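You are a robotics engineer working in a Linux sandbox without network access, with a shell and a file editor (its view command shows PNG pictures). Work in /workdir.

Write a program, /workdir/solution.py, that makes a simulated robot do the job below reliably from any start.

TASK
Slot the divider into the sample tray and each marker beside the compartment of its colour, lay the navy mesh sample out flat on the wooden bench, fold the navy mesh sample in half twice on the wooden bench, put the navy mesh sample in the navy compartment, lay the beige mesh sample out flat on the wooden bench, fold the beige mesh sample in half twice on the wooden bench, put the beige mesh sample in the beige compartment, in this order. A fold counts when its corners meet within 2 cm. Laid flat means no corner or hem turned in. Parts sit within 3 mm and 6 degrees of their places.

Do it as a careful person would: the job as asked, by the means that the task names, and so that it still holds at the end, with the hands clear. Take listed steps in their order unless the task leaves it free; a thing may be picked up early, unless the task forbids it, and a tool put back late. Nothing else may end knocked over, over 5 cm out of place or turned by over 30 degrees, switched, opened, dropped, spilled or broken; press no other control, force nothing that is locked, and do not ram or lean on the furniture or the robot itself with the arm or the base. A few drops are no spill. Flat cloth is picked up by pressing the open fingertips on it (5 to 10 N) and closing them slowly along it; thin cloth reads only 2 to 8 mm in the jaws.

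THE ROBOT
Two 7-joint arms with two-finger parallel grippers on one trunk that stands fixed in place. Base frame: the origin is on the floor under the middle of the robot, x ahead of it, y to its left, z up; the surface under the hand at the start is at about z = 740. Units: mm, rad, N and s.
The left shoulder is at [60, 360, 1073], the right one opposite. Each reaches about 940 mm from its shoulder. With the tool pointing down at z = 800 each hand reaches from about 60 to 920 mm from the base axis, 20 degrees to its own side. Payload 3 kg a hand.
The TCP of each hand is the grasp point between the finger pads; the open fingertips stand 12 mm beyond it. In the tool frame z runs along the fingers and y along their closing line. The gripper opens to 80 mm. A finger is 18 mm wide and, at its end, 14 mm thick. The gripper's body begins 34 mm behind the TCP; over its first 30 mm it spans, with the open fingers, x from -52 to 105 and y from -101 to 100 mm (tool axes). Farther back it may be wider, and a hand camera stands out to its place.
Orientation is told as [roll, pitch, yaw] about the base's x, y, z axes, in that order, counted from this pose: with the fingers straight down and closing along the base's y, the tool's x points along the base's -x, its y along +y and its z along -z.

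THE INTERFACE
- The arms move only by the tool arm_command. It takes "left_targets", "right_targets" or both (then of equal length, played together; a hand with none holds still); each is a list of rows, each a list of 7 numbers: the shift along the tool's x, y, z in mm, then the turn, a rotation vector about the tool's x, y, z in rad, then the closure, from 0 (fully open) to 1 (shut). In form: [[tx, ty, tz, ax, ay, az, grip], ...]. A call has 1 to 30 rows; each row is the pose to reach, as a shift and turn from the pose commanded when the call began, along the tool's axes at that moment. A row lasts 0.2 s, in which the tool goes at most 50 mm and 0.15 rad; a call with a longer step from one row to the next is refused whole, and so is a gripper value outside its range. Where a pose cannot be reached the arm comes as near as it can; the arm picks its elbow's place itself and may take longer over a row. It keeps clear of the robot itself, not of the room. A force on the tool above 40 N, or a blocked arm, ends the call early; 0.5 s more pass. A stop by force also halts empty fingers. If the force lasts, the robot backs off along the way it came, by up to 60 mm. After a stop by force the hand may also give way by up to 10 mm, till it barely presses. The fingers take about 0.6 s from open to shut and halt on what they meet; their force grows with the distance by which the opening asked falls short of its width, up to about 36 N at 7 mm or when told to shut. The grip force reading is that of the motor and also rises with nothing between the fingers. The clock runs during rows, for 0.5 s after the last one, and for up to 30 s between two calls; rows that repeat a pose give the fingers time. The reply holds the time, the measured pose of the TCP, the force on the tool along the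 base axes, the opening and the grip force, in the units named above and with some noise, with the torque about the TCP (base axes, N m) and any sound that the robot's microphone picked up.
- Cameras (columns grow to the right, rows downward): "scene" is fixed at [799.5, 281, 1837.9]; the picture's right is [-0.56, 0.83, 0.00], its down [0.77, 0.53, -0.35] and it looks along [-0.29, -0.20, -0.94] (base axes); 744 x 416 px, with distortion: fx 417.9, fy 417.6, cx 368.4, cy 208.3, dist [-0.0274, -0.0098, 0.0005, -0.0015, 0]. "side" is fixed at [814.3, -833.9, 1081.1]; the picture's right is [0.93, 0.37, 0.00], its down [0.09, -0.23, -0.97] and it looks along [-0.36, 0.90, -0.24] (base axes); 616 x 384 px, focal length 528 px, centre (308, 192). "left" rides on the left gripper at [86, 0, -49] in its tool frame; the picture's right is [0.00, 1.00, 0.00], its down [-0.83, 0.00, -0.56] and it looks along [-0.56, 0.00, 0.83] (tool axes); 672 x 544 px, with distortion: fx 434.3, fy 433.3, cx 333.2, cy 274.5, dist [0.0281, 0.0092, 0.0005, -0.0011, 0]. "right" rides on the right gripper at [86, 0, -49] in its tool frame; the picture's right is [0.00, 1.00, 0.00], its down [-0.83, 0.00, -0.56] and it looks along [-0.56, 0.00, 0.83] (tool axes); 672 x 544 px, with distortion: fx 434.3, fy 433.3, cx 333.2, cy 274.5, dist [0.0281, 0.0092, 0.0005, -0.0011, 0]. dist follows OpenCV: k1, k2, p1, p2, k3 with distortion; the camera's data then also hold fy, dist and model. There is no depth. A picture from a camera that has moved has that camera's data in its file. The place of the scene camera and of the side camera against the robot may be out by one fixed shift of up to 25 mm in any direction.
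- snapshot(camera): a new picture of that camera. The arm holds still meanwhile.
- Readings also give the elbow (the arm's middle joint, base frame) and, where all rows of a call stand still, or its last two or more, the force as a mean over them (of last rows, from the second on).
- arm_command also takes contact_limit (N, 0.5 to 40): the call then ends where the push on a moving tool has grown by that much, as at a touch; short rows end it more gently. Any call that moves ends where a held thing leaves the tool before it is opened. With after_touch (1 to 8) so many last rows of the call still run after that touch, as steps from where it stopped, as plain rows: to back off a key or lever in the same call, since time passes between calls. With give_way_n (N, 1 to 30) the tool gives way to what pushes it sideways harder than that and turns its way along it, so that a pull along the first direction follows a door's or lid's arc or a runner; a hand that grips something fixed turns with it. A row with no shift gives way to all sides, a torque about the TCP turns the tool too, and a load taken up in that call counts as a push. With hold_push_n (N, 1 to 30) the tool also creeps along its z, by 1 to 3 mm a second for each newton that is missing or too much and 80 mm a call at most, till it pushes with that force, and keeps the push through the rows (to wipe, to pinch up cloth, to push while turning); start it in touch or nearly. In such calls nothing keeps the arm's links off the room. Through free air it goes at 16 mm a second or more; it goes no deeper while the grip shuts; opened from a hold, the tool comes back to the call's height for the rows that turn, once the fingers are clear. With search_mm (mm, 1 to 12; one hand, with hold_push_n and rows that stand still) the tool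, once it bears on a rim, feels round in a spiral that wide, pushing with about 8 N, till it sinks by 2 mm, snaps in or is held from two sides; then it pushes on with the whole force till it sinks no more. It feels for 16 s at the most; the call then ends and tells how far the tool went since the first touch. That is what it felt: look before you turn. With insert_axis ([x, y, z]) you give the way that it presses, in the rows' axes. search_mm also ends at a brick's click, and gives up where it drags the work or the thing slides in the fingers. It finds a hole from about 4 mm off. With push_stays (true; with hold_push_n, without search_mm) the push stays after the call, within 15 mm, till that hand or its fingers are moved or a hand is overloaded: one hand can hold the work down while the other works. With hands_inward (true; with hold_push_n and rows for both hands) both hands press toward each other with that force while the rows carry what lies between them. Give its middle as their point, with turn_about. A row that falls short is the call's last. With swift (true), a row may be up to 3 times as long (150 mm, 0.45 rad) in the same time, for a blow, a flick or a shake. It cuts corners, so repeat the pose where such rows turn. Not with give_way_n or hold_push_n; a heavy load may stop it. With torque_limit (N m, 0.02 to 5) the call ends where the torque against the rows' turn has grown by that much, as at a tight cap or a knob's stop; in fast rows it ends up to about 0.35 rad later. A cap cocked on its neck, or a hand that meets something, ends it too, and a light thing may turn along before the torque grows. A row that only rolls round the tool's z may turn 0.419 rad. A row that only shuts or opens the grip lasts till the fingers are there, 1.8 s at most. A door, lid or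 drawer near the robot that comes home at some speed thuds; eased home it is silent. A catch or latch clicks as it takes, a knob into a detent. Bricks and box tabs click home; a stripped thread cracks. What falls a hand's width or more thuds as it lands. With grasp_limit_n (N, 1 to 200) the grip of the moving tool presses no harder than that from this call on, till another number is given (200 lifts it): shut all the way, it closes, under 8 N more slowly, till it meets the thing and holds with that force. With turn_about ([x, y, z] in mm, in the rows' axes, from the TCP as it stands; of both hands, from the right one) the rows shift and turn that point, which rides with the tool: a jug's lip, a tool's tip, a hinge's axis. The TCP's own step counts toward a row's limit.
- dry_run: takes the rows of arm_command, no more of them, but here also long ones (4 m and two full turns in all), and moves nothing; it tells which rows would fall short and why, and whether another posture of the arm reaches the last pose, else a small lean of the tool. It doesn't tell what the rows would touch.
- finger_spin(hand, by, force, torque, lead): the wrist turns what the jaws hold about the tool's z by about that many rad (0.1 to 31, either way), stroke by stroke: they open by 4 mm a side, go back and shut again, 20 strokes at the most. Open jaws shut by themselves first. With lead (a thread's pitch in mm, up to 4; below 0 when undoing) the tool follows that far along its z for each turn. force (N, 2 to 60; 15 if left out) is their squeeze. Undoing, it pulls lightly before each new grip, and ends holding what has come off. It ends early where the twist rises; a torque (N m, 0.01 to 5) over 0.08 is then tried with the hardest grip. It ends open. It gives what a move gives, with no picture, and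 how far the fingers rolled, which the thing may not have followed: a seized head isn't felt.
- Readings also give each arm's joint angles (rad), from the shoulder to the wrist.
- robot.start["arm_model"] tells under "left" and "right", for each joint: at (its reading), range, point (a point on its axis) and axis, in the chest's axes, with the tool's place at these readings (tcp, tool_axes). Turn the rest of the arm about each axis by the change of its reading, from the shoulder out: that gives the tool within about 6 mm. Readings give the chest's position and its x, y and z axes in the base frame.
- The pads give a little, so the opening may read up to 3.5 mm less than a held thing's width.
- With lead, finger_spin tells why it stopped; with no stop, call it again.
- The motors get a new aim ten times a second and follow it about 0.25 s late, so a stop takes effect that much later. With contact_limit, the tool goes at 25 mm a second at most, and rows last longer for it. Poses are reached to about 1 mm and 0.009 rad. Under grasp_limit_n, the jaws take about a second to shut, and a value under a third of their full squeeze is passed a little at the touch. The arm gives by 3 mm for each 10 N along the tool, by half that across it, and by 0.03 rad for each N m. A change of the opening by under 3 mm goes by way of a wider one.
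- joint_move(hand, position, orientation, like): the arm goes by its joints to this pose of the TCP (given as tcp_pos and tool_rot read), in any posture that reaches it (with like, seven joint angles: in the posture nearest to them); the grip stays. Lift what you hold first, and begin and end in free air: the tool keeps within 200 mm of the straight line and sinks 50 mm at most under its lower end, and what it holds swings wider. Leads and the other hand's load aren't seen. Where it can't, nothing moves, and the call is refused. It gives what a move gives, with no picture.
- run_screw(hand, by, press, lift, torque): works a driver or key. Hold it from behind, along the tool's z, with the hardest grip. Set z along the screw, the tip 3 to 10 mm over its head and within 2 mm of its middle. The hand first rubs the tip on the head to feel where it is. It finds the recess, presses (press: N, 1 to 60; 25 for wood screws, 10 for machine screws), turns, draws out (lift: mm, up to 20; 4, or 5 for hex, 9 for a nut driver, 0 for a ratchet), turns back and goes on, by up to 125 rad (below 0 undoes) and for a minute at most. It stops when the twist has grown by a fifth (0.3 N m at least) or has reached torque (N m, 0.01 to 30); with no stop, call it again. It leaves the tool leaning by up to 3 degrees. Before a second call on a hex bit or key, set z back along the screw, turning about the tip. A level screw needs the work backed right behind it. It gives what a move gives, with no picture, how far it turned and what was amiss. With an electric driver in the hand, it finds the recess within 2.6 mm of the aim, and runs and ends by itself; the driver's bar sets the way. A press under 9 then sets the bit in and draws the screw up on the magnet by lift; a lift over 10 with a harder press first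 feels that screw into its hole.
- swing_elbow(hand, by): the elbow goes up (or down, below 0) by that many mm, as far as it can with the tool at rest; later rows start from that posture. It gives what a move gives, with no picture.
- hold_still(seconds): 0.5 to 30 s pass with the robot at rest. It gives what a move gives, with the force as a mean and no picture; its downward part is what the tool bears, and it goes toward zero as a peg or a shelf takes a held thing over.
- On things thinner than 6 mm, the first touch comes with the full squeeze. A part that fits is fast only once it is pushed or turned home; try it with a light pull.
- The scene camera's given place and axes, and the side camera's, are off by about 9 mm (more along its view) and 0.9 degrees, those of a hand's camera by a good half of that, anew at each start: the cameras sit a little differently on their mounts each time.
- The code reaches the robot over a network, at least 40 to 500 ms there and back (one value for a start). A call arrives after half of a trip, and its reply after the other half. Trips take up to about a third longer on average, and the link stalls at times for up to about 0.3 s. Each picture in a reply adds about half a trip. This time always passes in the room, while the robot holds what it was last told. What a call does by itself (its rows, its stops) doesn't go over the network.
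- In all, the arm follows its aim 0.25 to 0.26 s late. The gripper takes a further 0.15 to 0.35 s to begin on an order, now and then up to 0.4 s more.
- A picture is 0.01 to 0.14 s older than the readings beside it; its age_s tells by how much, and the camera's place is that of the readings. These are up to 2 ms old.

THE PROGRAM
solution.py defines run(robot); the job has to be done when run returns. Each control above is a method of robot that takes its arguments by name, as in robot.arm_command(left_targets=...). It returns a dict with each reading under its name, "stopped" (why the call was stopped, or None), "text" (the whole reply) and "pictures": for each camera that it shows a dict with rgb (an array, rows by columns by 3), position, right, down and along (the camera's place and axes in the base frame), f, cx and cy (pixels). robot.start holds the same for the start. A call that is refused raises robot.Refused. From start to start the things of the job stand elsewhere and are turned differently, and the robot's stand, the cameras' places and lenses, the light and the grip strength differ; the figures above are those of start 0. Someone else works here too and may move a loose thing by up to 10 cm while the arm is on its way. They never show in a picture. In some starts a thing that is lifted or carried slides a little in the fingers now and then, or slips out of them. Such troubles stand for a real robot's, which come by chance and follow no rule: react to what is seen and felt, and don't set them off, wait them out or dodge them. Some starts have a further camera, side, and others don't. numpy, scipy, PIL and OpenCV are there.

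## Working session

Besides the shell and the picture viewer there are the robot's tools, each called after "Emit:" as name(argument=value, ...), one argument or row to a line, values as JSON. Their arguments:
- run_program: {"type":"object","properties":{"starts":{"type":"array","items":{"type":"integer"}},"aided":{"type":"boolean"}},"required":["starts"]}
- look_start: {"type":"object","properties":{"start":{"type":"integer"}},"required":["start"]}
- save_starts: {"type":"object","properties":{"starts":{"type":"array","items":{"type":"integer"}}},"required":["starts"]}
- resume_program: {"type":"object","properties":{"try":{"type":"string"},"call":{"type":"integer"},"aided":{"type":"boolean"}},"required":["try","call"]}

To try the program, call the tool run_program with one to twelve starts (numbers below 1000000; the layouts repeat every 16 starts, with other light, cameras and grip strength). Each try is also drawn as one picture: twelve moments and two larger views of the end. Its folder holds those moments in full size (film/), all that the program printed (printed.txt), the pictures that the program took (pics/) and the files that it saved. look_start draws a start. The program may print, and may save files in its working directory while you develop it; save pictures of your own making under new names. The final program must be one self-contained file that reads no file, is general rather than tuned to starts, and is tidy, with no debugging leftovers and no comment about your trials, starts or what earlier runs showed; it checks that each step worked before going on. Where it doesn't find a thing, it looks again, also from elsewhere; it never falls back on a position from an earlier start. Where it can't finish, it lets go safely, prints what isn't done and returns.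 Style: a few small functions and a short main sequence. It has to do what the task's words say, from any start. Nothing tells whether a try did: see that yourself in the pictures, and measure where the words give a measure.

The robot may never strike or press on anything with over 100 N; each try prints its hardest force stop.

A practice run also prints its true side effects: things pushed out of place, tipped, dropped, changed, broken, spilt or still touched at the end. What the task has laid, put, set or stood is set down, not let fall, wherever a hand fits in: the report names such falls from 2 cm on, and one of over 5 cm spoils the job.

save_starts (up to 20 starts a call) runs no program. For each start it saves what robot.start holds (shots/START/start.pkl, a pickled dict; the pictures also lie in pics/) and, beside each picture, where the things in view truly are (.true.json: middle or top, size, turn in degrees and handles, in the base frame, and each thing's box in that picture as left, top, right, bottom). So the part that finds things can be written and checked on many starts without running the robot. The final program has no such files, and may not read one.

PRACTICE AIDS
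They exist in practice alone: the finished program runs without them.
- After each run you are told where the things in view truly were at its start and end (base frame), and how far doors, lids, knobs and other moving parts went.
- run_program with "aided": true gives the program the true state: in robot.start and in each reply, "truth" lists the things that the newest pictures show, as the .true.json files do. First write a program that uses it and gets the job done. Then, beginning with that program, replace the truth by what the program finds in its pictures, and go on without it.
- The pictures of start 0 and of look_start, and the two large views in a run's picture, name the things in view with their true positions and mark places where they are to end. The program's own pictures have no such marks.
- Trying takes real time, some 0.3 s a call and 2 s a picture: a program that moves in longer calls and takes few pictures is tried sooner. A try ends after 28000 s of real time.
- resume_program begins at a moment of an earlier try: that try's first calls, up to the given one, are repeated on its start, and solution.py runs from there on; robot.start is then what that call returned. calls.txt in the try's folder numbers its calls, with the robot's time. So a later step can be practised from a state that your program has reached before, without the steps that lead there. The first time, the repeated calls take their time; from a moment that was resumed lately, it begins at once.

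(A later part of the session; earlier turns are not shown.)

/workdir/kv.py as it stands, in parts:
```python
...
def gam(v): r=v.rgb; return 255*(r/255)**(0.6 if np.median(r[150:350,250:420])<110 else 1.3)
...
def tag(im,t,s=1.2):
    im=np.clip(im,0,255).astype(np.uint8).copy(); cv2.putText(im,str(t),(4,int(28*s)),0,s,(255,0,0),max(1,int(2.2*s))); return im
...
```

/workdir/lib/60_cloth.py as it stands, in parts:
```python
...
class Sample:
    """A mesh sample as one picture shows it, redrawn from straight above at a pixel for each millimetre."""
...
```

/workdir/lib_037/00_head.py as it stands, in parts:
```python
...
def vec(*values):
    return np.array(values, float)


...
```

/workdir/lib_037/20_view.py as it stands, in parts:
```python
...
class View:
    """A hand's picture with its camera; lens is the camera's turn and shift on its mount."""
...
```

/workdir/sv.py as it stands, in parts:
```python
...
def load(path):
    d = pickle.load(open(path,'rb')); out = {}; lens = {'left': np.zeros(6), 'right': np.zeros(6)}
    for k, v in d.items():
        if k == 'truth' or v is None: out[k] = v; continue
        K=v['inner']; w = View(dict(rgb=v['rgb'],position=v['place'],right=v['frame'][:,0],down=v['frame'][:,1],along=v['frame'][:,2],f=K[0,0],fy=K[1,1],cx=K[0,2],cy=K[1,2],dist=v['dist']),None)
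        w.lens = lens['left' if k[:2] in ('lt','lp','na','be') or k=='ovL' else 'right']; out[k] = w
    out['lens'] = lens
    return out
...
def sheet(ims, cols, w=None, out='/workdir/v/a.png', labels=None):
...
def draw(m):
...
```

```bash
cd /workdir && cat lib/50_cell.py
```

```text
# ---------------------------------------------------------------- fitting out the tray

# A marker's and the divider's way into the slot: shifts of the lowest corner along and across it, pitch and roll.
ENTRY = np.array([[(-4, -3.5, .12, .22), (-4, 1, .12, .22), (-4, 2.5, .12, 0), (3, 2.5, .12, 0), (3.5, 2.5, 0, 0)],
                  [(-3, -2.5, .05, .3), (3, -2.5, .05, .3), (3, -2.5, -.02, .3), (3, 1.5, -.02, .3), (3, 2.5, 0, 0)]])


class Cell:
    """The robot at the bench, with what it has seen of the tray and the parts."""

    def __init__(self, robot):
        self.arms = Arms(robot)
        self.tray = None
        self.parts = {}
        self.last_seen = {}
        self.misses = []

    def survey_tray(self):
        """Finds the tray and, from several sides of it, how the right camera sits on its mount."""
        arms = self.arms
        arms.park("left")
        for x, y in ((600, -330), (600, 50), (560, -700), (600, -330)):
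            view = arms.look("right", vec(x, y, BENCH), 620, 0.42)
            pose = view and tray_in(view)
            if not pose:
                continue
            views = [view] + [arms.look("right", pose[0], *how) for how in ((480, 0.2, 0), (380, 0.3, 1.57), (420, 0.4, -0.9))]
            views = [view for view in views if view]
            seeds = [TRAY.fit([view], *TRAY.hunt([view], pose[0][None], pose[1][None], [10, 10, 6, .02, .02, .03]),
                              range(6), signed=True) for view in views]
            self.tray = TRAY.fit(views, at(pose[0], BENCH), yawed(bearing(pose[1][:, 0])), [0, 1, 5],
                                 [arms.lens["right"]], True, seeds)
            log('tray', self.tray[0], np.degrees(bearing(self.tray[1][:, 0])), [round(float(TRAY.score([view], *self.tray)), 2) for view in views])
            if len(views) > 2 and min(TRAY.score([view], *self.tray) for view in views) > 0.5:
                return
            arms.lens["right"][:] = 0
        raise Trouble("the tray was not found")

    def survey_left(self):
        """Finds, from the tray, how the left camera sits on its mount."""
        arms = self.arms
        arms.park("right")
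        for how in ((560, 0.6, -1.2), (620, 0.7, -1.0), (520, 0.7, -1.4)):
            view = arms.look("left", self.tray[0] + [0, 60, 0], *how)
            if view:
                seed = TRAY.hunt([view], self.tray[0][None], self.tray[1][None], [10, 10, 6, .02, .02, .03])
                TRAY.fit([view], *self.tray, [], [arms.lens["left"]], True, [TRAY.fit([view], *seed, range(6), signed=True)])
                log('left lens', arms.lens['left'] * [100, 100, 100, 1, 1, 1], TRAY.score([view], *self.tray))
                if TRAY.score([view], *self.tray) > 0.5:
                    break
                arms.lens["left"][:] = 0
        arms.park("left")

    def check_tray(self):
        """Looks where the tray stands now, and returns the picture."""
        for how in ((450, 0.2, 0.0), (560, 0.3, 1.2), (600, 0.4, -0.6)):
            view = self.arms.look("right", self.tray[0], *how)
            pose = view and (tray_near(view, *self.tray, 8) or tray_near(view, *self.tray, 120))
            if pose:
                self.tray = pose
                return view
        raise Trouble("the tray was lost from sight")

    def doubt(self, places):
        """What speaks against a part being at each place: the tray's wood is there, or a grasp there came to nothing."""
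        inside = clearance(places, fixed_boxes(self.tray)[:4]) < 1.5
        return inside + sum(0.1 * (np.linalg.norm(places - place, axis=-1) < 15) for place in self.misses)

    def find_parts(self, name, others):
        """Looks for a part, first where it was last, then all over the bench; notes the others seen with it."""
        first = at(self.last_seen.get(name, self.tray[0] + [130, 350, 0]), BENCH)
        spots = sorted(self.tray[0] + lattice((-120, 180), (-250, 50, 350, 650), [0]), key=lambda spot: span(spot, first))
        for k, spot in enumerate(([first] * 2 + spots) * 2):
            if k == 10:
                self.misses = []
            ways = ((450, 0.45, 0.3), (380, 0.5, 1.2), (420, 0.55, -0.4)) if k != 1 else ((300, 0.3, 0), (330, 0.4, 1.7), (330, 0.6, 0.7))
            views = [view for view in (self.arms.look("right", spot, *how) for how in ways) if view]
            for level in () if len(views) < 2 else (5,) if name == "divider" else (5, 27, 16):
                pose = search_part(views, name, spot, level, self.doubt, 0.64 + 0.1 * (level > 5) - 0.08 * (k >= 10))
                if pose:
                    found = {other: search_part(views, other, spot, 5, self.doubt, 0.66) for other in others}
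                    for each, pose in {**found, name: pose}.items():
                        if pose:
                            self.parts[each], self.last_seen[each] = pose, pose[0]
                            log('found', each, pose[0], pose[1][2], *truth(each, pose))
                    return views
        raise Trouble(f"the {NAME[name]} was not found")

    def obstacles(self, name):
        return fixed_boxes(self.tray) + [(*pose, SIZE[other]) for other, pose in self.parts.items() if other != name]

    def free_spot(self, room):
        """A bare place on the bench beside the tray."""
        wanted = at(self.tray[0] + [-70, 330, 0], BENCH)
        spots, view = grid(wanted, 120, 10), self.arms.look("right", wanted, 520, 0.1)
        if view is None:
            raise Trouble("no place to put a part down is in view")
        spot = spots[np.argmax(np.minimum(view.room_at(spots), room) - 0.1 * np.linalg.norm(spots - wanted, axis=1))]
        log('free', spot - wanted, view.room_at(spots).max())
        return spot

    def holds(self, hand, grasp):
        return abs(self.arms.width(hand) - grasp.width + 1) < 3

    def let_go(self, hand, gap):
        arms = self.arms
        arms.move(hand, gap=gap, rows=2)
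        arms.glide({hand: [(arms.pos(hand) - arms.axes(hand)[:, 2] * 25,), (arms.pos(hand) - arms.axes(hand)[:, 2] * 25 + UP * 50,)]},
                   step=15)

    def pick(self, name, grasp, views):
        """Takes a part up with the right hand, if a last look shows it still in its place."""
        arms, pose = self.arms, self.parts.pop(name)
        pos, axes = grasp.hand(pose, closed=False)
        arms.move("right", gap=80)
        if not arms.travel("right", pos - axes[:, 2] * 65, axes) and not arms.travel("right", pos + UP * 60, axes):
            return False
        view = arms.photo("right")
        self.misses.append(pose[0])
        nearby = BOX[name].hunt([view], pose[0][None], pose[1][None], [1, 1, 1, .01, .01, .01], 5)
        log('last look', BOX[name].score([view], *nearby), nearby[0] - pose[0])
        if BOX[name].score([view], *nearby) < 0.35 or np.linalg.norm(nearby[0] - pose[0]) > 7:
            return False
        pos, axes = grasp.hand(refine(views + [view], name, *pose), closed=False)
        arms.move("right", pos - axes[:, 2] * 32, axes, grasp.gap(), rows=4, step=12)
        arms.touch("right", pos, axes)
        if np.linalg.norm(pos - arms.pos("right")) < 8:
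            arms.move("right", gap=0)
        if not self.holds("right", grasp):
            self.let_go("right", grasp.gap())
            return False
        pos = arms.pos("right")
        # More than a newton hanging from the hand means that the part has caught on something.
        if arms.move("right", pos + UP * 16, step=4, contact_limit=6) and arms.weight("right") < 1.2:
            self.misses = []
            arms.move("right", pos + UP * 60, step=15)
            return self.holds("right", grasp)
        log('CAUGHT', arms.now['right_contact_force'])
        arms.touch("right", pos)
        self.let_go("right", grasp.gap())
        return False

    def bring(self, hand, name, grasp, goal, height):
        """Carries the held part to that height over a goal; tells whether it is there and still held."""
        arms = self.arms
        pos, axes = grasp.hand(goal)
        above = at(pos, max(pos[2] + 60, arms.pos(hand)[2]))
        done = arms.carry(hand, above, axes) and arms.move(hand, pos + UP * height, axes, step=15)
        self.last_seen[name] = arms.pos(hand) - arms.axes(hand) @ grasp.frame.T @ grasp.point
        return done and self.holds(hand, grasp)

    def put_down(self, hand, name, grasp, goal):
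        if self.bring(hand, name, grasp, goal, 20):
            self.arms.touch(hand, grasp.hand(goal)[0] - UP * 12, limit=2.5)
        self.let_go(hand, grasp.gap() + 8)

    def feel_in(self, name, grasp, goal, way):
        """Dips one corner of the held part into its slot, slides it up to the slot's walls and sets it straight."""
        arms, rim = self.arms, TRAY_HEIGHT - SLOT[name][2]

        def hand(signs, step, height):
            along, across, pitch, roll = step * np.tile(signs, 2)
            corner, axes = SIZE[name] * [*signs, -1] / 2, goal[1] @ spin([0, pitch, 0]) @ spin([-roll, 0, 0])
            return grasp.hand((goal[0] + goal[1] @ (corner + [along, across, height]) - axes @ corner, axes))

        def free(pos, axes):
            return clearance(pos + hand_points(grasp.width) @ axes.T, fixed_boxes(self.tray)).min() > 3 and arms.reaches("right", pos, axes)

        first, *steps = ENTRY[int(name == "divider")]
        near_end = np.sign(grasp.point[0]) or way
        signs = next((signs for signs in lattice([near_end, -near_end], [way, -way]) if free(*hand(signs, first, rim))), None)
        if signs is not None:
            arms.move("right", *hand(signs, first, rim + 14), step=15)
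            arms.settle("right", *hand(signs, first, rim + 5))
            arms.move("right", *hand(signs, first, rim - 14), step=1.2, contact_limit=1.5)
            height = (arms.pos("right") - hand(signs, first, 0)[0])[2]
            down = (-arms.axes("right")[2]).tolist()
            arms.glide({"right": [hand(signs, step, height) for step in steps]}, rows=6, hold_push_n=3.5, insert_axis=down)
            log('felt', name, signs, height - rim, arms.pos('right') - grasp.hand(goal)[0], arms.now['right_contact_force'])

    def insert(self, name, grasp, goal):
        """Feels the held part into its slot; if it will not go, the part is stood on the bench."""
        arms = self.arms
        for attempt, way in enumerate((1, -1, 1)):
            if not self.bring("right", name, grasp, goal, 75):
                return False
            pose = tray_near(arms.photo("right"), *self.tray, 8)
            self.tray = pose or self.tray
            if not pose:
                self.check_tray()
            centre, axes = seat(self.tray, name)
            goal = centre, axes @ yawed(np.pi * (axes[:, 0] @ goal[1][:, 0] < 0))
            if not self.bring("right", name, grasp, goal, 45):
                return False
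            self.feel_in(name, grasp, goal, way)
            pos, axes = grasp.hand(goal)
            for search in ({}, {}, {"search_mm": 3}, {"search_mm": 3})[:2 + attempt]:
                if arms.pos("right")[2] > pos[2] + 2 and self.holds("right", grasp):
                    arms.move("right", rows=10, hold_push_n=7, insert_axis=(-axes[2]).tolist(), **search)
                    log('left to go', name, search, arms.pos('right') - pos)
            if arms.pos("right")[2] < pos[2] + 4 or arms.touch("right", at(arms.pos("right"), pos[2] + 40), limit=12):
                self.let_go("right", grasp.width + 12)
                return True
        spot = self.free_spot(130)
        self.put_down("right", name, grasp, (spot + UP * SIZE[name][2] / 2, goal[1]))
        return False

    def press_home(self, name):
        """Presses on top of the slotted part with shut fingers; tells whether it is down on the tray's floor."""
        arms, (centre, axes) = self.arms, seat(self.tray, name)
        heights = []
        for shift in (85, -85) if name == "divider" else (0,):
            pos = centre + axes[:, 0] * shift + UP * (SIZE[name][2] / 2 + TIP)
            turn = tool(wrap(bearing(axes[:, 1]), np.pi))
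            arms.move("right", gap=2)
            if not arms.carry("right", pos + UP * 45, turn):
                return False
            arms.move("right", pos + UP * 26, step=10)
            arms.touch("right", pos - UP * 5, limit=10)
            heights.append(arms.pos("right")[2] - pos[2])
            log('pressed', name, heights[-1])
            arms.move("right", pos + UP * 45, step=15)
        return max(np.abs(heights)) < 2

    def looks_seated(self, name, view):
        """Whether a picture shows both ends of a part in their places."""
        centre, axes = seat(self.tray, name)
        guesses = combine(grid(centre, 12, 3), yawed(np.arange(-8, 9) * 4 / SIZE[name][0]) @ axes)
        pose = BOX[name].hunt([view], *guesses, [1.5, 1.5, 0, 0, 0, 2 / SIZE[name][0]])
        ends = pose[0] - centre + np.outer([-1, 1], pose[1][:, 0] - axes[:, 0]) * SIZE[name][0] / 2
        log('seated', name, BOX[name].score([view], *pose), ends @ axes[:, :2])
        return BOX[name].score([view], *pose) > 0.15 and abs(ends @ axes[:, 1]).max() < 7

    def is_home(self, name):
        return self.press_home(name) and (name != "divider" or self.looks_seated(name, self.check_tray()))

    def hand_over(self, grasp, goal, spot):
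        """The left hand takes the divider, which the right holds by its edges, and stands it on the bench."""
        arms = self.arms
        if not self.bring("right", "divider", grasp, goal, 0):
            return
        approach, outward = vec(0, -1, -1) / np.sqrt(2) @ goal[1], -np.sign(grasp.point[0]) * np.eye(3)[0]
        second = Grasp(outward * 70 - approach * 9, np.c_[outward, np.cross(approach, outward), approach], 0, SIZE["divider"][1])
        pos, axes = second.hand(goal)
        arms.move("left", gap=45)
        if arms.travel("left", pos - axes[:, 2] * 90, axes):
            arms.move("left", pos - axes[:, 2] * 35, axes, step=15)
            arms.touch("left", pos, axes)
            arms.move("left", gap=0, rows=8)
        if self.holds("left", second):
            self.let_go("right", 60)
            arms.park("right")
            turn = spin([np.pi / 4, 0, 0]) @ goal[1]
            self.put_down("left", "divider", second, (spot + UP * SIZE["divider"][2] / 2, turn))
        else:
            self.let_go("left", 45)
            arms.park("left")
            self.put_down("right", "divider", grasp, (spot + UP * SIZE["divider"][1] / 2, spin([-np.pi / 4, 0, 0]) @ goal[1]))
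        arms.park("left")

    def rearrange(self, name, views):
        """Moves a part to a bare place, and stands it up if that can be done."""
        pose, size = self.parts[name], SIZE[name]
        spot, flat = self.free_spot(size[0] / 2 + 60), levelled(pose[1])
        turns = yawed(np.radians([0, 45, -45, 90, -90, 135, -135, 180]))
        choices = [[(spot + UP * (abs(turn[2]) @ size / 2), turn) for turn in turns @ spin([tilt, 0, 0])] for tilt in (0, 0.16, -0.16)]
        choices.append([(spot + UP * (abs(flat[2]) @ size / 2), turn) for turn in sorted(turns @ flat, key=lambda turn: -turn[1, 2])])
        passing = name == "divider" and abs(flat[2, 1]) > 0.5
        if passing:
            lying = yawed(-bearing(flat[:, 0])) @ flat
            choices = [[(vec(520, 0, BENCH + 150), spin([np.pi / 4, 0, 0]) @ turn @ lying) for turn in yawed(vec(0, np.pi))]]
        for goals in choices:
            plan = plan_transfer(self.arms, grasps(name, pose[1]), pose, goals, self.obstacles(name))
            if plan:
                log('rearrange', name, plan[0].point, plan[0].frame[:, 2], plan[0].skew, plan[1][1][2])
                if self.pick(name, plan[0], views):
                    self.hand_over(*plan, spot) if passing else self.put_down("right", name, *plan)
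                return
        self.misses.append(pose[0])

    def slot(self, name, waiting):
        """Puts a part into its slot; waiting names the parts that still stand about."""
        for _ in range(14):
            self.parts.pop(name, None)
            views = self.find_parts(name, waiting)
            pose, (centre, axes) = self.parts[name], seat(self.tray, name)
            plan, upright = None, abs(pose[1][2, 2]) > 0.8
            if upright and span(pose[0], centre) < 6 and pose[0][2] < centre[2] + 10 and self.is_home(name):
                break
            if upright:
                pose = self.parts[name] = pose[0], pose[1] * [1, np.sign(pose[1][2, 2]), np.sign(pose[1][2, 2])]
                thin = [grasp for grasp in grasps(name, pose[1]) if grasp.width == SIZE[name][1]]
                plan = plan_transfer(self.arms, thin, pose, [(centre, axes), (centre, axes @ yawed(np.pi))], self.obstacles(name))
            in_the_way = [other for other in waiting if other in self.parts and upright
                          and clearance(self.parts[other][0], [(*pose, SIZE[name])]) < 90]
            if plan:
                log('plan', name, plan[0].point, plan[0].frame[:, 2], plan[0].skew)
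                if self.pick(name, plan[0], views) and self.insert(name, *plan) and self.is_home(name):
                    break
            else:
                self.rearrange(min(in_the_way, key=lambda other: self.parts[other][0][1], default=name), views)
        else:
            raise Trouble(f"the {NAME[name]} would not go into its slot")
        self.parts[name] = seat(self.tray, name)
```

Emit:
resume_program(
  try="038_start5",
  call=84,
)

```text
start 5: the program ran to its end; ended at 164 s after 11 calls; force stops 0; side effects: none; picture: runs/042_start5/film.png
truly, at the start (base frame, mm): tray divider middle [758.0, -1.0, 767.0], turned -94.0 degrees; navy marker middle [673.0, -82.0, 770.0], turned -8.0 degrees; beige marker middle [709.0, 122.0, 770.0], turned -82.0 degrees; navy mesh sample middle [406.0, 356.0, 756.0]; wooden bench top [673.0, -210.0, 740.0], turned -90.0 degrees; navy compartment top [453.0, -319.0, 746.0], turned -90.0 degrees; beige mesh sample middle [724.0, 351.0, 756.0]; beige compartment top [653.0, -319.0, 746.0], turned -90.0 degrees; sample tray middle [553.0, -350.0, 755.0], turned -90.0 degrees; divider rest middle [728.0, 1.0, 749.0], turned -94.0 degrees
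truly, at the end (base frame, mm): tray divider middle [758.0, -1.0, 767.0], turned -94.0 degrees; navy marker middle [665.0, -81.0, 769.0], turned -6.0 degrees; beige marker middle [709.0, 122.0, 770.0], turned -82.0 degrees; navy mesh sample middle [502.0, 103.0, 745.0]; wooden bench top [673.0, -210.0, 740.0], turned -90.0 degrees; navy compartment top [453.0, -319.0, 746.0], turned -90.0 degrees; beige mesh sample middle [724.0, 351.0, 756.0]; beige compartment top [653.0, -319.0, 746.0], turned -90.0 degrees; divider rest middle [728.0, 1.0, 749.0], turned -94.0 degrees
```

```bash
cd /workdir; cat runs/042_start5/log.txt | cut -c1-220; ls runs/042_start5/pics runs/042_start5; tail -5 runs/042_start5/calls.txt
```

```text
zone 263.142 49.46 0.146
  #1 joint 2s t=155  l [521.3, 242.4, 959.6] f[-0.3, -0.1, -0.1] w80.3
  #2 arm_c 1s t=156  l [490.7, 242.2, 873.2] f[-0.6, -0.1, 0.1] w80.3
  #3 snap left
still left 18.427
  #4 arm_c 1s t=158  l [490.7, 241.8, 918.9] f[0.1, 0.5, -0.3] w80.3
  #5 joint 2s t=159  l [513.4, 240.4, 960.5] f[-0.1, -0.2, 0.3] w80.3
  #6 arm_c 1s t=160  l [483.3, 240.6, 872.5] f[-0.6, -0.6, 0.3] w80.3
  #7 snap left
still left 18.002
  #8 arm_c 1s t=161  l [483.4, 240.5, 918.3] f[0.0, -0.1, -0.3] w80.3
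  #9 joint 1s t=162  l [505.3, 238.8, 960.0] f[0.6, 0.1, 0.2] w80.3
  #10 arm_c 1s t=164  l [475.7, 238.1, 871.8] f[0.0, -0.4, -0.3] w80.3
  #11 snap left
still left 18.453
STACK None
runs/042_start5:
calls.txt
film
film.png
log.txt
pics
printed.txt
solution.py

runs/042_start5/pics:
111_left.json
111_left.png
116_left.json
116_left.png
120_left.json
120_left.png
91 160.1 s snapshot
92 161.4 s arm_command
93 162.4 s joint_move
94 163.7 s arm_command
95 163.8 s snapshot
```

```bash
cd /workdir && cat sv.py; cat > t13.py <<'E'
exec(open('kv.py').read())
import json
def pv(p):
    j=json.load(open(p[:-4]+'.json')); j['rgb']=cv2.imread(p)[...,::-1]; return View(j,pickle.load(open('state5.pkl','rb'))[1]['left' if 'left' in p else 'right'])
v=pv('runs/042_start5/pics/111_left.png')
m=Sample([v],'navy',vec(489,242,747),130,747.2)
im=draw(m)
for p in ([421,271],[451,273]):
    cv2.circle(im,(int(p[1]-m.origin[1]),int(p[0]-m.origin[0])),3,(0,255,255),-1)
sheet([cv2.resize(gam(v),(672,544)),cv2.resize(im,(672,544))],2)
E
python3 t13.py; grep -n "fold1\|inspect\|STRIP\|strip" runs/038_start5/log.txt | cut -c1-200; cat exp/g3.py | head -30
```

```text
import pickle, glob, sys, numpy as np, cv2
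src = ''.join(open(f).read() for f in sorted(glob.glob('/workdir/lib/[0-8]*.py')))
exec(src); log = lambda *a: None
def load(path):
    d = pickle.load(open(path,'rb')); out = {}; lens = {'left': np.zeros(6), 'right': np.zeros(6)}
    for k, v in d.items():
        if k == 'truth' or v is None: out[k] = v; continue
        K=v['inner']; w = View(dict(rgb=v['rgb'],position=v['place'],right=v['frame'][:,0],down=v['frame'][:,1],along=v['frame'][:,2],f=K[0,0],fy=K[1,1],cx=K[0,2],cy=K[1,2],dist=v['dist']),None)
        w.lens = lens['left' if k[:2] in ('lt','lp','na','be') or k=='ovL' else 'right']; out[k] = w
    out['lens'] = lens
    return out
SV = {int(p.split('start')[1].split('/')[0]): p for p in glob.glob('/workdir/runs/024_*/survey.pkl')}
def sheet(ims, cols, w=None, out='/workdir/v/a.png', labels=None):
    ims = [np.clip(i,0,255).astype(np.uint8) for i in ims]
    ims = [cv2.cvtColor(i, cv2.COLOR_GRAY2RGB) if i.ndim==2 else i for i in ims]
    if w: ims = [cv2.resize(i,(w,int(i.shape[0]*w/i.shape[1])),interpolation=cv2.INTER_AREA if w<i.shape[1] else cv2.INTER_CUBIC) for i in ims]
    H = max(i.shape[0] for i in ims); W = max(i.shape[1] for i in ims); rows = -(-len(ims)//cols)
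    S = np.zeros((rows*H, cols*W, 3), np.uint8)
    for k,i in enumerate(ims):
        y,x = k//cols*H, k%cols*W; S[y:y+i.shape[0], x:x+i.shape[1]] = i
        if labels: cv2.putText(S,str(labels[k]),(x+3,y+14),0,0.5,(255,0,0),1)
    cv2.imwrite(out, S[...,::-1])
def loadc(s):
    d=load(SV[s]); tray,lens=pickle.load(open('/workdir/calib.pkl','rb'))[s]
    for h in lens: d['lens'][h][:]=lens[h]
    d['tray']=tray
    return d
import json
def pv(path, lens):
    j=json.load(open(path[:-4]+'.json')); j=j.get('camera',j) if isinstance(j.get('camera'),dict) else j
    j['rgb']=cv2.imread(path)[...,::-1]; return View(j,lens)
def calib(run):
    lens=np.zeros(6); P=sorted(glob.glob(run+'/pics/*_right.png'))[1:]; V=[pv(p,lens) for p in P]
    pose=tray_in(V[0]); views=V[:4]
    seeds = [TRAY.fit([view], *TRAY.hunt([view], pose[0][None], pose[1][None], [10, 10, 6, .02, .02, .03]), range(6), signed=True) for view in views]
    tray = TRAY.fit(views, at(pose[0], BENCH), yawed(bearing(pose[1][:, 0])), [0, 1, 5], [lens], True, seeds)
    return V, tray
def draw(m):
    t=m.tone; im=np.clip((280*np.exp(t)-12)/(1+np.exp(t)),0,255); im=np.clip((im-im[m.seen].mean())*1.3+140,0,255).astype(np.uint8); im[~m.seen]//=3
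    P=lambda p:(int(round(p[1]-m.origin[1])),int(round(p[0]-m.origin[0])))
    if m.area:
        for p in m.outline[::2]: im[P(p)[::-1]]=(255,0,0)
    for c in m.corners:
        for l in c.legs: cv2.line(im,P(c.point),P(c.point+l*c.clear),(0,255,0),1)
        cv2.putText(im,str(int(c.clear)),P(c.point+c.legs.sum(0)*25),0,0.6,(255,255,0),2)
    return im
38:fold1 249.906 377.053 [430.09, 275.89, 743.0] [446.59, -100.81, 743.0]
60:STRIP 182.23
def ends():
    below = [vec(430.09, 275.89, 743.0), vec(446.59, -100.81, 743.0)]
    along = unit(below[1] - below[0]); return below[0] + [-5, 0, 0], below[1], along, np.cross(UP, along)
def side(f): f.arms.robot.snapshot(camera='side')
def fold2(f, colour, left, right, along, across, gap=48, outer=8, force=8, short=2, high=26, mid=70, bias=-3, back=0, roll=0):
    a = f.arms
    pinch = Pinch(at(left + across * mid + along * (outer + gap / 2), BENCH + 7), bearing(across), gap, along * (gap / 2 - 5))
    f.pinch({'left': pinch}, colour, force); start = a.pos('left'); ax = a.axes('left'); keep('p0', a.photo('left'))
    end = at(right + across * (mid + bias) - along * (outer + gap - 5 + short), start[2])
    way = [(.03, 35), (.12, 85), (.28, 130), (.48, 142), (.66, 110), (.82, 65), (.92, high + 8), (1, high)]
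    a.glide({'left': [(start + (end - start) * u + UP * z, spin(across * roll * u) @ ax) for u, z in way]}, step=25); keep('p1', a.photo('left')); side(f)
    a.glide({'left': [(a.pos('left') - along * back, None, 78)]}, rows=3); keep('p2', a.photo('left'))
    f.release(['left'], 78); f.last_seen[colour] = right + across * 75 - along * 95
    f.see(colour, 300, 14); f.offset(colour, right, np.array([across, -along]), 4)
@guarded
def run(robot):
    c, f = boot(robot); fold2(f, 'navy', *ends())
```

View /workdir/v/a.png

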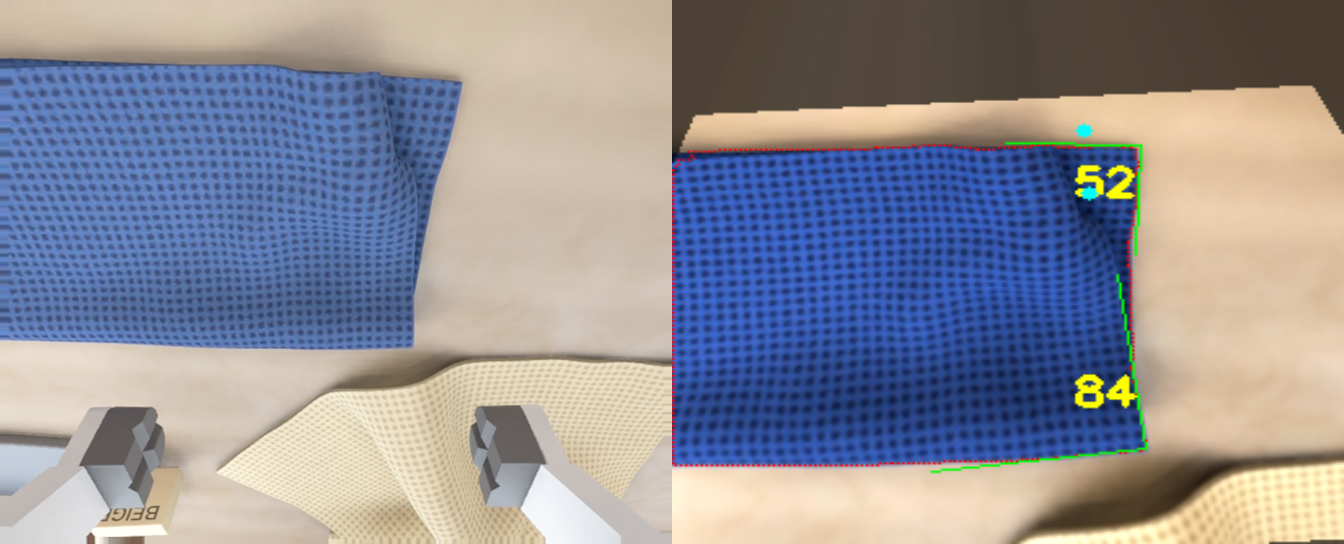

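```bash
cd /workdir && for r in 039 040 041; do echo $r; head -12 runs/${r}_start5/log.txt | cut -c1-150; ls runs/${r}_start5/pics | head -4; done; sed -n 78,90p runs/038_start5/calls.txt; sed -n 30,75p runs/038_start5/log.txt | cut -c1-200; ls runs | tail
```

```text
039
zone 263.142 49.46 0.146
  #1 joint 2s t=155  l [517.1, 234.5, 960.4] f[-0.3, 0.0, -0.2] w80.3
  #2 arm_c 1s t=156  l [488.4, 234.7, 871.8] f[-0.3, -0.5, 0.7] w80.3
  #3 snap left
  #4 arm_c 2s t=159  l [489.2, 233.9, 784.8] f[-0.8, 0.0, 0.4] w63.8
  #5 arm_c 5s t=161 stopped in row 6 (left hand): the force on the tool changed by as much as was asked; the commanded pose now lies on the row's line
  #6 arm_c 4s t=162  l [489.1, 234.5, 759.1] f[-0.7, -1.2, 6.6] w63.8
  #7 arm_c 13s t=166  l [490.0, 208.3, 758.9] f[0.7, 2.6, 7.9] w8.9
pinched [8.9] [[490.0, 208.0, 759.0]]
  #8 arm_c 14s t=169  l [490.7, 187.7, 1071.9] f[0.1, -0.4, 0.2] w8.7
  #9 snap side
  #10 arm_c 7s t=171  l [496.5, 67.2, 983.9] f[0.0, 0.2, 0.1] w8.7
111_left.json
111_left.png
118_side.json
118_side.png
040
zone 263.142 49.46 0.146
  #1 joint 2s t=155  l [526.8, 246.8, 960.0] f[-0.3, -0.1, -0.2] w80.3
  #2 arm_c 1s t=156  l [497.8, 247.6, 872.6] f[-0.4, -0.3, 0.6] w80.3
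  #3 snap left
  #4 arm_c 2s t=159  l [499.0, 246.3, 784.0] f[-0.6, 0.0, 0.4] w47.8
  #5 arm_c 6s t=161 stopped in row 6 (left hand): the force on the tool changed by as much as was asked; the commanded pose now lies on the row's line
  #6 arm_c 5s t=162  l [497.7, 247.2, 758.9] f[-2.3, -0.6, 9.3] w47.9
  #7 arm_c 17s t=166  l [498.5, 228.9, 759.1] f[-0.8, 3.2, 7.3] w8.5
pinched [8.5] [[498.0, 229.0, 759.0]]
  #8 snap left
  #9 arm_c 22s t=171  l [509.4, -45.6, 782.0] f[0.8, 0.0, -0.2] w8.5
  #10 snap left
111_left.json
111_left.png
117_left.json
117_left.png
041
zone 263.142 49.46 0.146
  #1 joint 3s t=155  l [526.7, 246.9, 959.9] f[-0.3, -0.1, -0.2] w80.3
  #2 arm_c 1s t=156  l [498.4, 247.8, 872.1] f[-0.6, 0.0, -0.2] w80.3
  #3 snap left
  #4 arm_c 2s t=158  l [498.7, 246.9, 785.1] f[-0.2, 0.5, 0.2] w47.9
  #5 arm_c 6s t=161 stopped in row 6 (left hand): the force on the tool changed by as much as was asked; the commanded pose now lies on the row's line
  #6 arm_c 5s t=162  l [498.0, 246.6, 758.8] f[-0.9, -0.7, 7.6] w47.9
  #7 arm_c 15s t=166  l [499.5, 229.0, 759.1] f[-0.6, 2.9, 7.2] w8.3
pinched [8.3] [[500.0, 229.0, 759.0]]
  #8 snap left
  #9 arm_c 21s t=171  l [510.2, -21.2, 781.2] f[0.0, 0.5, 1.1] w8.3
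  #10 snap left
111_left.json
111_left.png
117_left.json
117_left.png
78 146.6 s snapshot
79 148.1 s arm_command
80 148.2 s snapshot
81 149.8 s arm_command
82 150.0 s snapshot
83 151.3 s arm_command
84 154.4 s joint_move
85 156.4 s joint_move
86 157.7 s arm_command
87 157.8 s snapshot
88 159.6 s arm_command
89 161.8 s arm_command
90 163.3 s arm_command
below left [[-11.0, 0.0]]
  #24 snap right
below right [[7.0, -24.0]]
  #25 arm_c 17s t=120  l [446.8, 213.4, 761.9] f[-0.3, -2.5, 0.1] w4.4 r [458.7, -37.4, 762.2] f[0.3, 2.5, -0.8] w3.9
  #26 arm_c 6s t=121  l [446.3, 213.6, 760.6] f[0.2, -1.9, 1.9] w4.3 r [458.2, -37.4, 760.3] f[0.0, 2.2, 3.2] w3.9
  #27 arm_c 13s t=124  l [445.0, 233.6, 759.1] f[-0.8, -2.2, 2.6] w49.6 r [458.8, -56.9, 760.0] f[-0.3, 2.7, 3.9] w50.2
  #28 arm_c 4s t=125  l [445.0, 233.6, 759.1] f[0.2, -1.6, 2.9] w49.6 r [458.8, -56.9, 760.0] f[-1.2, 2.6, 3.8] w50.2
  #29 arm_c 5s t=128  l [444.4, 234.0, 927.8] f[0.1, 0.3, 0.2] w79.9 r [458.9, -57.8, 928.9] f[0.4, 0.1, -0.2] w79.8
fold1 249.906 377.053 [430.09, 275.89, 743.0] [446.59, -100.81, 743.0]
  #30 joint 5s t=131  r [400.3, -690.0, 1119.9] f[-0.7, -0.6, -0.6] w79.8
  #31 joint 2s t=133  l [487.8, 256.4, 919.9] f[0.5, -0.2, -0.9] w79.9
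  #32 arm_c 1s t=134  l [488.2, 257.2, 901.0] f[0.3, -0.3, 0.3] w79.9
  #33 hold_ 1s t=135 
  #34 snap left
  #35 arm_c 2s t=136  l [474.0, 249.8, 900.5] f[1.1, -0.1, 0.8] w79.9
  #36 snap left
  #37 arm_c 2s t=138  l [476.8, 296.9, 899.2] f[0.5, -0.1, -0.5] w79.9
  #38 snap left
offset 2 s02 beyond [-0.0, 2.0] exp [-9.0, 8.0] hump 3 z 7 7
  #39 arm_c 2s t=140  l [477.4, 297.4, 920.0] f[-0.1, -0.4, -0.1] w79.9
  #40 joint 3s t=142  l [382.8, 489.8, 1120.1] f[-0.7, 0.4, -1.1] w79.9
  #41 joint 4s t=144  r [503.1, -79.3, 919.6] f[0.0, 0.1, 0.7] w79.8
  #42 arm_c 2s t=145  r [502.5, -79.8, 901.4] f[-0.3, -1.1, 0.5] w79.8
  #43 hold_ 1s t=146 
  #44 snap right
  #45 arm_c 2s t=148  r [489.2, -87.1, 900.3] f[0.5, -0.3, -0.8] w79.8
  #46 snap right
  #47 arm_c 2s t=150  r [490.1, -41.6, 901.6] f[0.8, 0.4, 0.2] w79.8
  #48 snap right
offset 2 s03 beyond [1.0, 1.0] exp [-2.0, -4.0] hump 2 z 8 6
STRIP 182.23
  #49 arm_c 1s t=151  r [490.8, -41.5, 920.7] f[0.4, -0.5, 0.1] w79.8
  #50 joint 4s t=154  r [400.2, -689.8, 1120.4] f[0.2, -0.7, 0.0] w79.8
  #51 joint 3s t=156  l [534.8, 229.2, 960.2] f[0.1, 0.5, 0.6] w79.9
  #52 arm_c 2s t=158  l [505.8, 230.9, 872.0] f[-0.1, 0.0, 1.2] w79.9
  #53 snap left
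  #54 arm_c 2s t=160  l [506.1, 228.7, 785.0] f[0.1, -0.7, 0.3] w64.0
  #55 arm_c 5s t=162 stopped in row 6 (left hand): the force on the tool changed by as much as was asked; the commanded pose now lies on the row's line, as far along as the tool got l [506.0, 229.2, 7
  #56 arm_c 6s t=163  l [505.5, 229.1, 758.7] f[-0.5, 1.0, 9.3] w64.0
  #57 arm_c 19s t=167  l [507.5, 203.2, 759.9] f[-0.9, 3.0, 10.1] w11.4
pinched [11.4] [[508.0, 203.0, 760.0]]
  #58 arm_c 22s t=172  l [513.8, -34.3, 787.0] f[-0.2, -0.1, -0.1] w8.9
fold2 8.9
  #59 arm_c 7s t=174  l [513.6, -34.1, 787.0] f[-0.8, 0.0, -0.1] w71.5
  #60 arm_c 3s t=176  l [513.2, -33.8, 957.2] f[0.6, 0.2, 0.3] w77.7
  #61 joint 2s t=177  l [546.2, -2.5, 976.1] f[0.1, 0.6, 0.3] w77.7
036_start3
036_start43
036_start46
036_start9
037_start5
038_start5
039_start5
040_start5
041_start5
042_start5
```

```bash
cd /workdir && python3 - <<'E'
exec(open('kv.py').read())
ims=[255*(cv2.imread(f'runs/{r}_start5/pics/111_left.png')[...,::-1]/255.)**0.7 for r in ('039','040','041','042')]
sheet(ims,4,w=400)
E
cat runs/042_start5/calls.txt | sed -n 1,3p; cat runs/041_start5/calls.txt | sed -n 82,88p;  cat runs/042_start5/calls.txt | sed -n 82,88p
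```

```text
1 3.0 s arm_command
2 4.3 s arm_command
3 5.3 s arm_command
82 150.0 s snapshot
83 151.3 s arm_command
84 153.1 s joint_move
85 155.2 s joint_move
86 156.5 s arm_command
87 156.7 s snapshot
88 158.5 s arm_command
82 150.0 s snapshot
83 151.3 s arm_command
84 153.1 s joint_move
85 155.0 s joint_move
86 156.2 s arm_command
87 156.4 s snapshot
88 157.7 s arm_command
```

View /workdir/v/a.png

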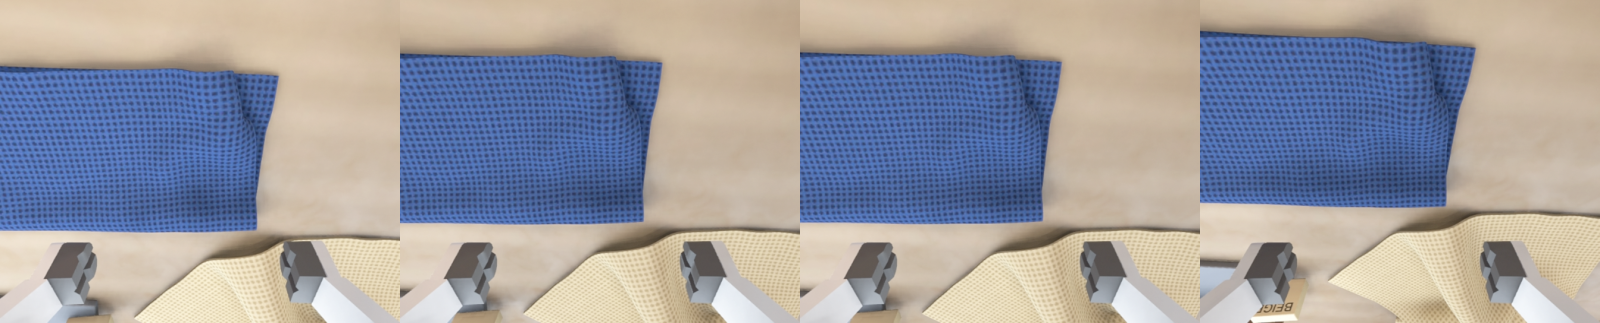

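```bash
cd /workdir && ls runs/038_start5/pics/*.png | tr '\n' ' ' | sed 's#runs/038_start5/pics/##g'; python3 - <<'E'
exec(open('kv.py').read())
fs=sorted(glob.glob('runs/038_start5/pics/*_left.png'))
fs=[f for f in fs if int(os.path.basename(f)[:3])>60]
print(fs)
ims=[tag(255*(cv2.imread(f)[...,::-1]/255.)**0.7,os.path.basename(f)[:3]) for f in fs[:8]]
sheet(ims,4,w=400)
E
```

```text
046_left.png 052_left.png 054_left.png 057_left.png 064_left.png 065_right.png 075_left.png 076_right.png 089_left.png 091_left.png 093_left.png 100_right.png 102_right.png 104_right.png 110_left.png 122_left.png 124_left.png 126_left.png 132_right.png 134_right.png 136_right.png 142_right.png ['runs/038_start5/pics/064_left.png', 'runs/038_start5/pics/075_left.png', 'runs/038_start5/pics/089_left.png', 'runs/038_start5/pics/091_left.png', 'runs/038_start5/pics/093_left.png', 'runs/038_start5/pics/110_left.png', 'runs/038_start5/pics/122_left.png', 'runs/038_start5/pics/124_left.png', 'runs/038_start5/pics/126_left.png']
```

View /workdir/v/a.png

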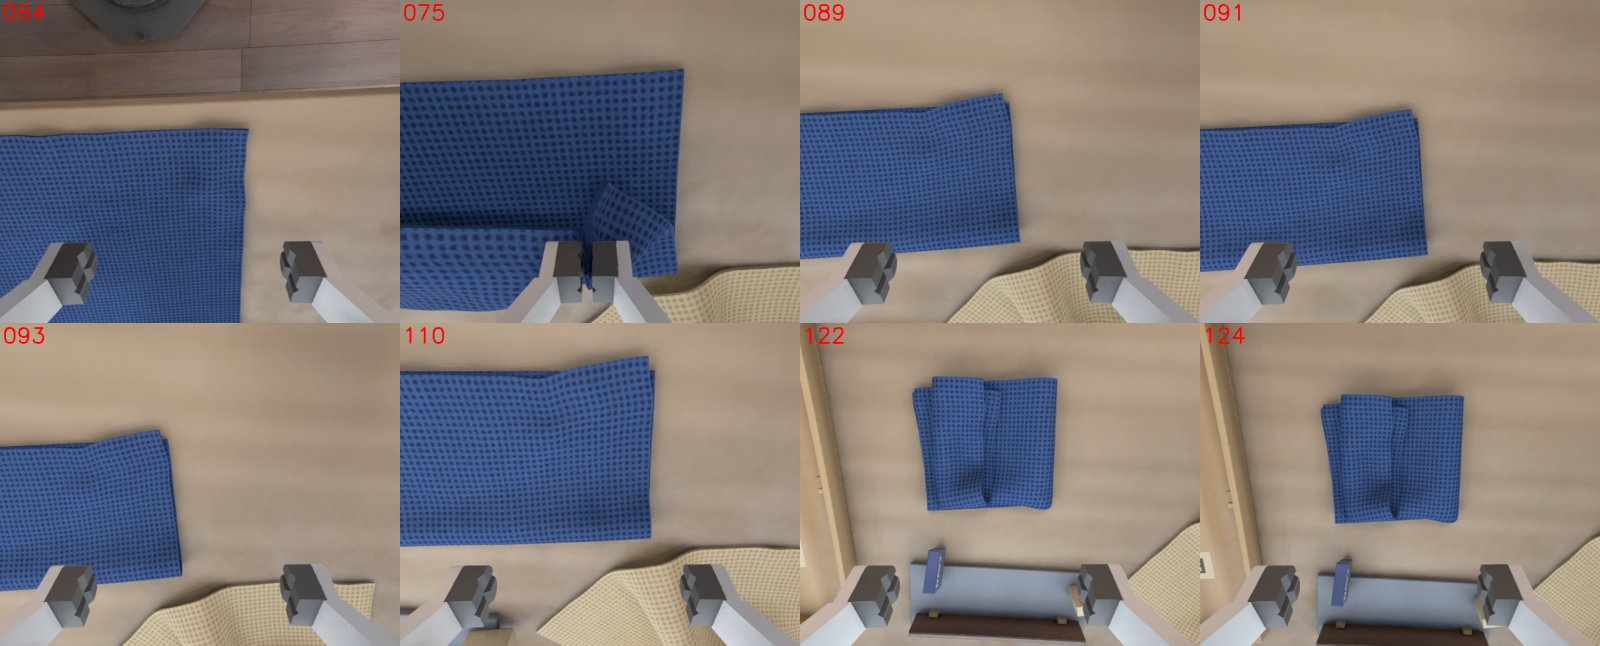

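```bash
cd /workdir; grep -v "^  #" runs/039_start5/log.txt | cut -c1-200; ls runs/039_start5 runs/039_start5/pics/*.png | tr '\n' ' ' | sed 's#runs/039_start5/pics/##g'; cat exp/g2.py; python3 - <<'E'
exec(open('kv.py').read())
fs=sorted(glob.glob('runs/039_start5/pics/*.png'))
ims=[tag(cv2.resize(255*(cv2.imread(f)[...,::-1]/255.)**0.7,(500,400)),os.path.basename(f)[:-4]) for f in fs[:12]]
sheet(ims,4,w=400)
E
```

```text
zone 263.142 49.46 0.146
pinched [8.9] [[490.0, 208.0, 759.0]]
[(array([547., 144., 746.]), array([[-1. , -0.1,  0. ],
       [ 0.1, -1. ,  0. ]])), (array([430., 134., 746.]), array([[ 0., -1.,  0.],
       [ 1.,  0.,  0.]]))] [498.2, 23.8, 825.2] 8.6
111_left.png 118_side.png 121_side.png 123_side.png 124_left.png 126_side.png 127_left.png  runs/039_start5: b0.pkl b1.pkl calls.txt film film.png log.txt pics printed.txt s01.jpg s01_0.pkl solution.py def ends():
    below = [vec(430.09, 275.89, 743.0), vec(446.59, -100.81, 743.0)]
    along = unit(below[0] - below[1]); return below[0] + [-5, 0, 0], below[1], along, np.cross(along, UP)
def side(f): f.arms.robot.snapshot(camera='side')
@guarded
def run(robot):
    c, f = boot(robot); a = c.arms; colour = 'navy'; left, right, along, across = ends()
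    pinch = Pinch(at(left + across * 60 - along * 44, BENCH + 7), bearing(across), 64, -along * 27)
    f.pinch({'left': pinch}, colour, 8); p = a.pos('left'); ax = a.axes('left')
    way = lambda w, step=28: a.glide({'left': [(at(p + along * y, BENCH + z), ax) for y, z in w]}, step=step)
    way([(-10, 60), (-40, 200), (-20, 335), (-20, 335)]); side(f)
    way([(-50, 325), (-100, 280), (-140, 245)]); side(f)
    way([(-235, 160)]); side(f); v = a.photo('left'); keep('b0', v)
    way([(-220, 125), (-185, 85)]); side(f); v = a.photo('left'); keep('b1', v)
    near = Sample([v], colour, at(a.pos('left') + [-60, 100, 0], 746), 130, 746); show(near, colour)
    log([(k.point.round(), k.legs.round(1)) for k in near.corners], a.pos('left'), a.width('left'))
```

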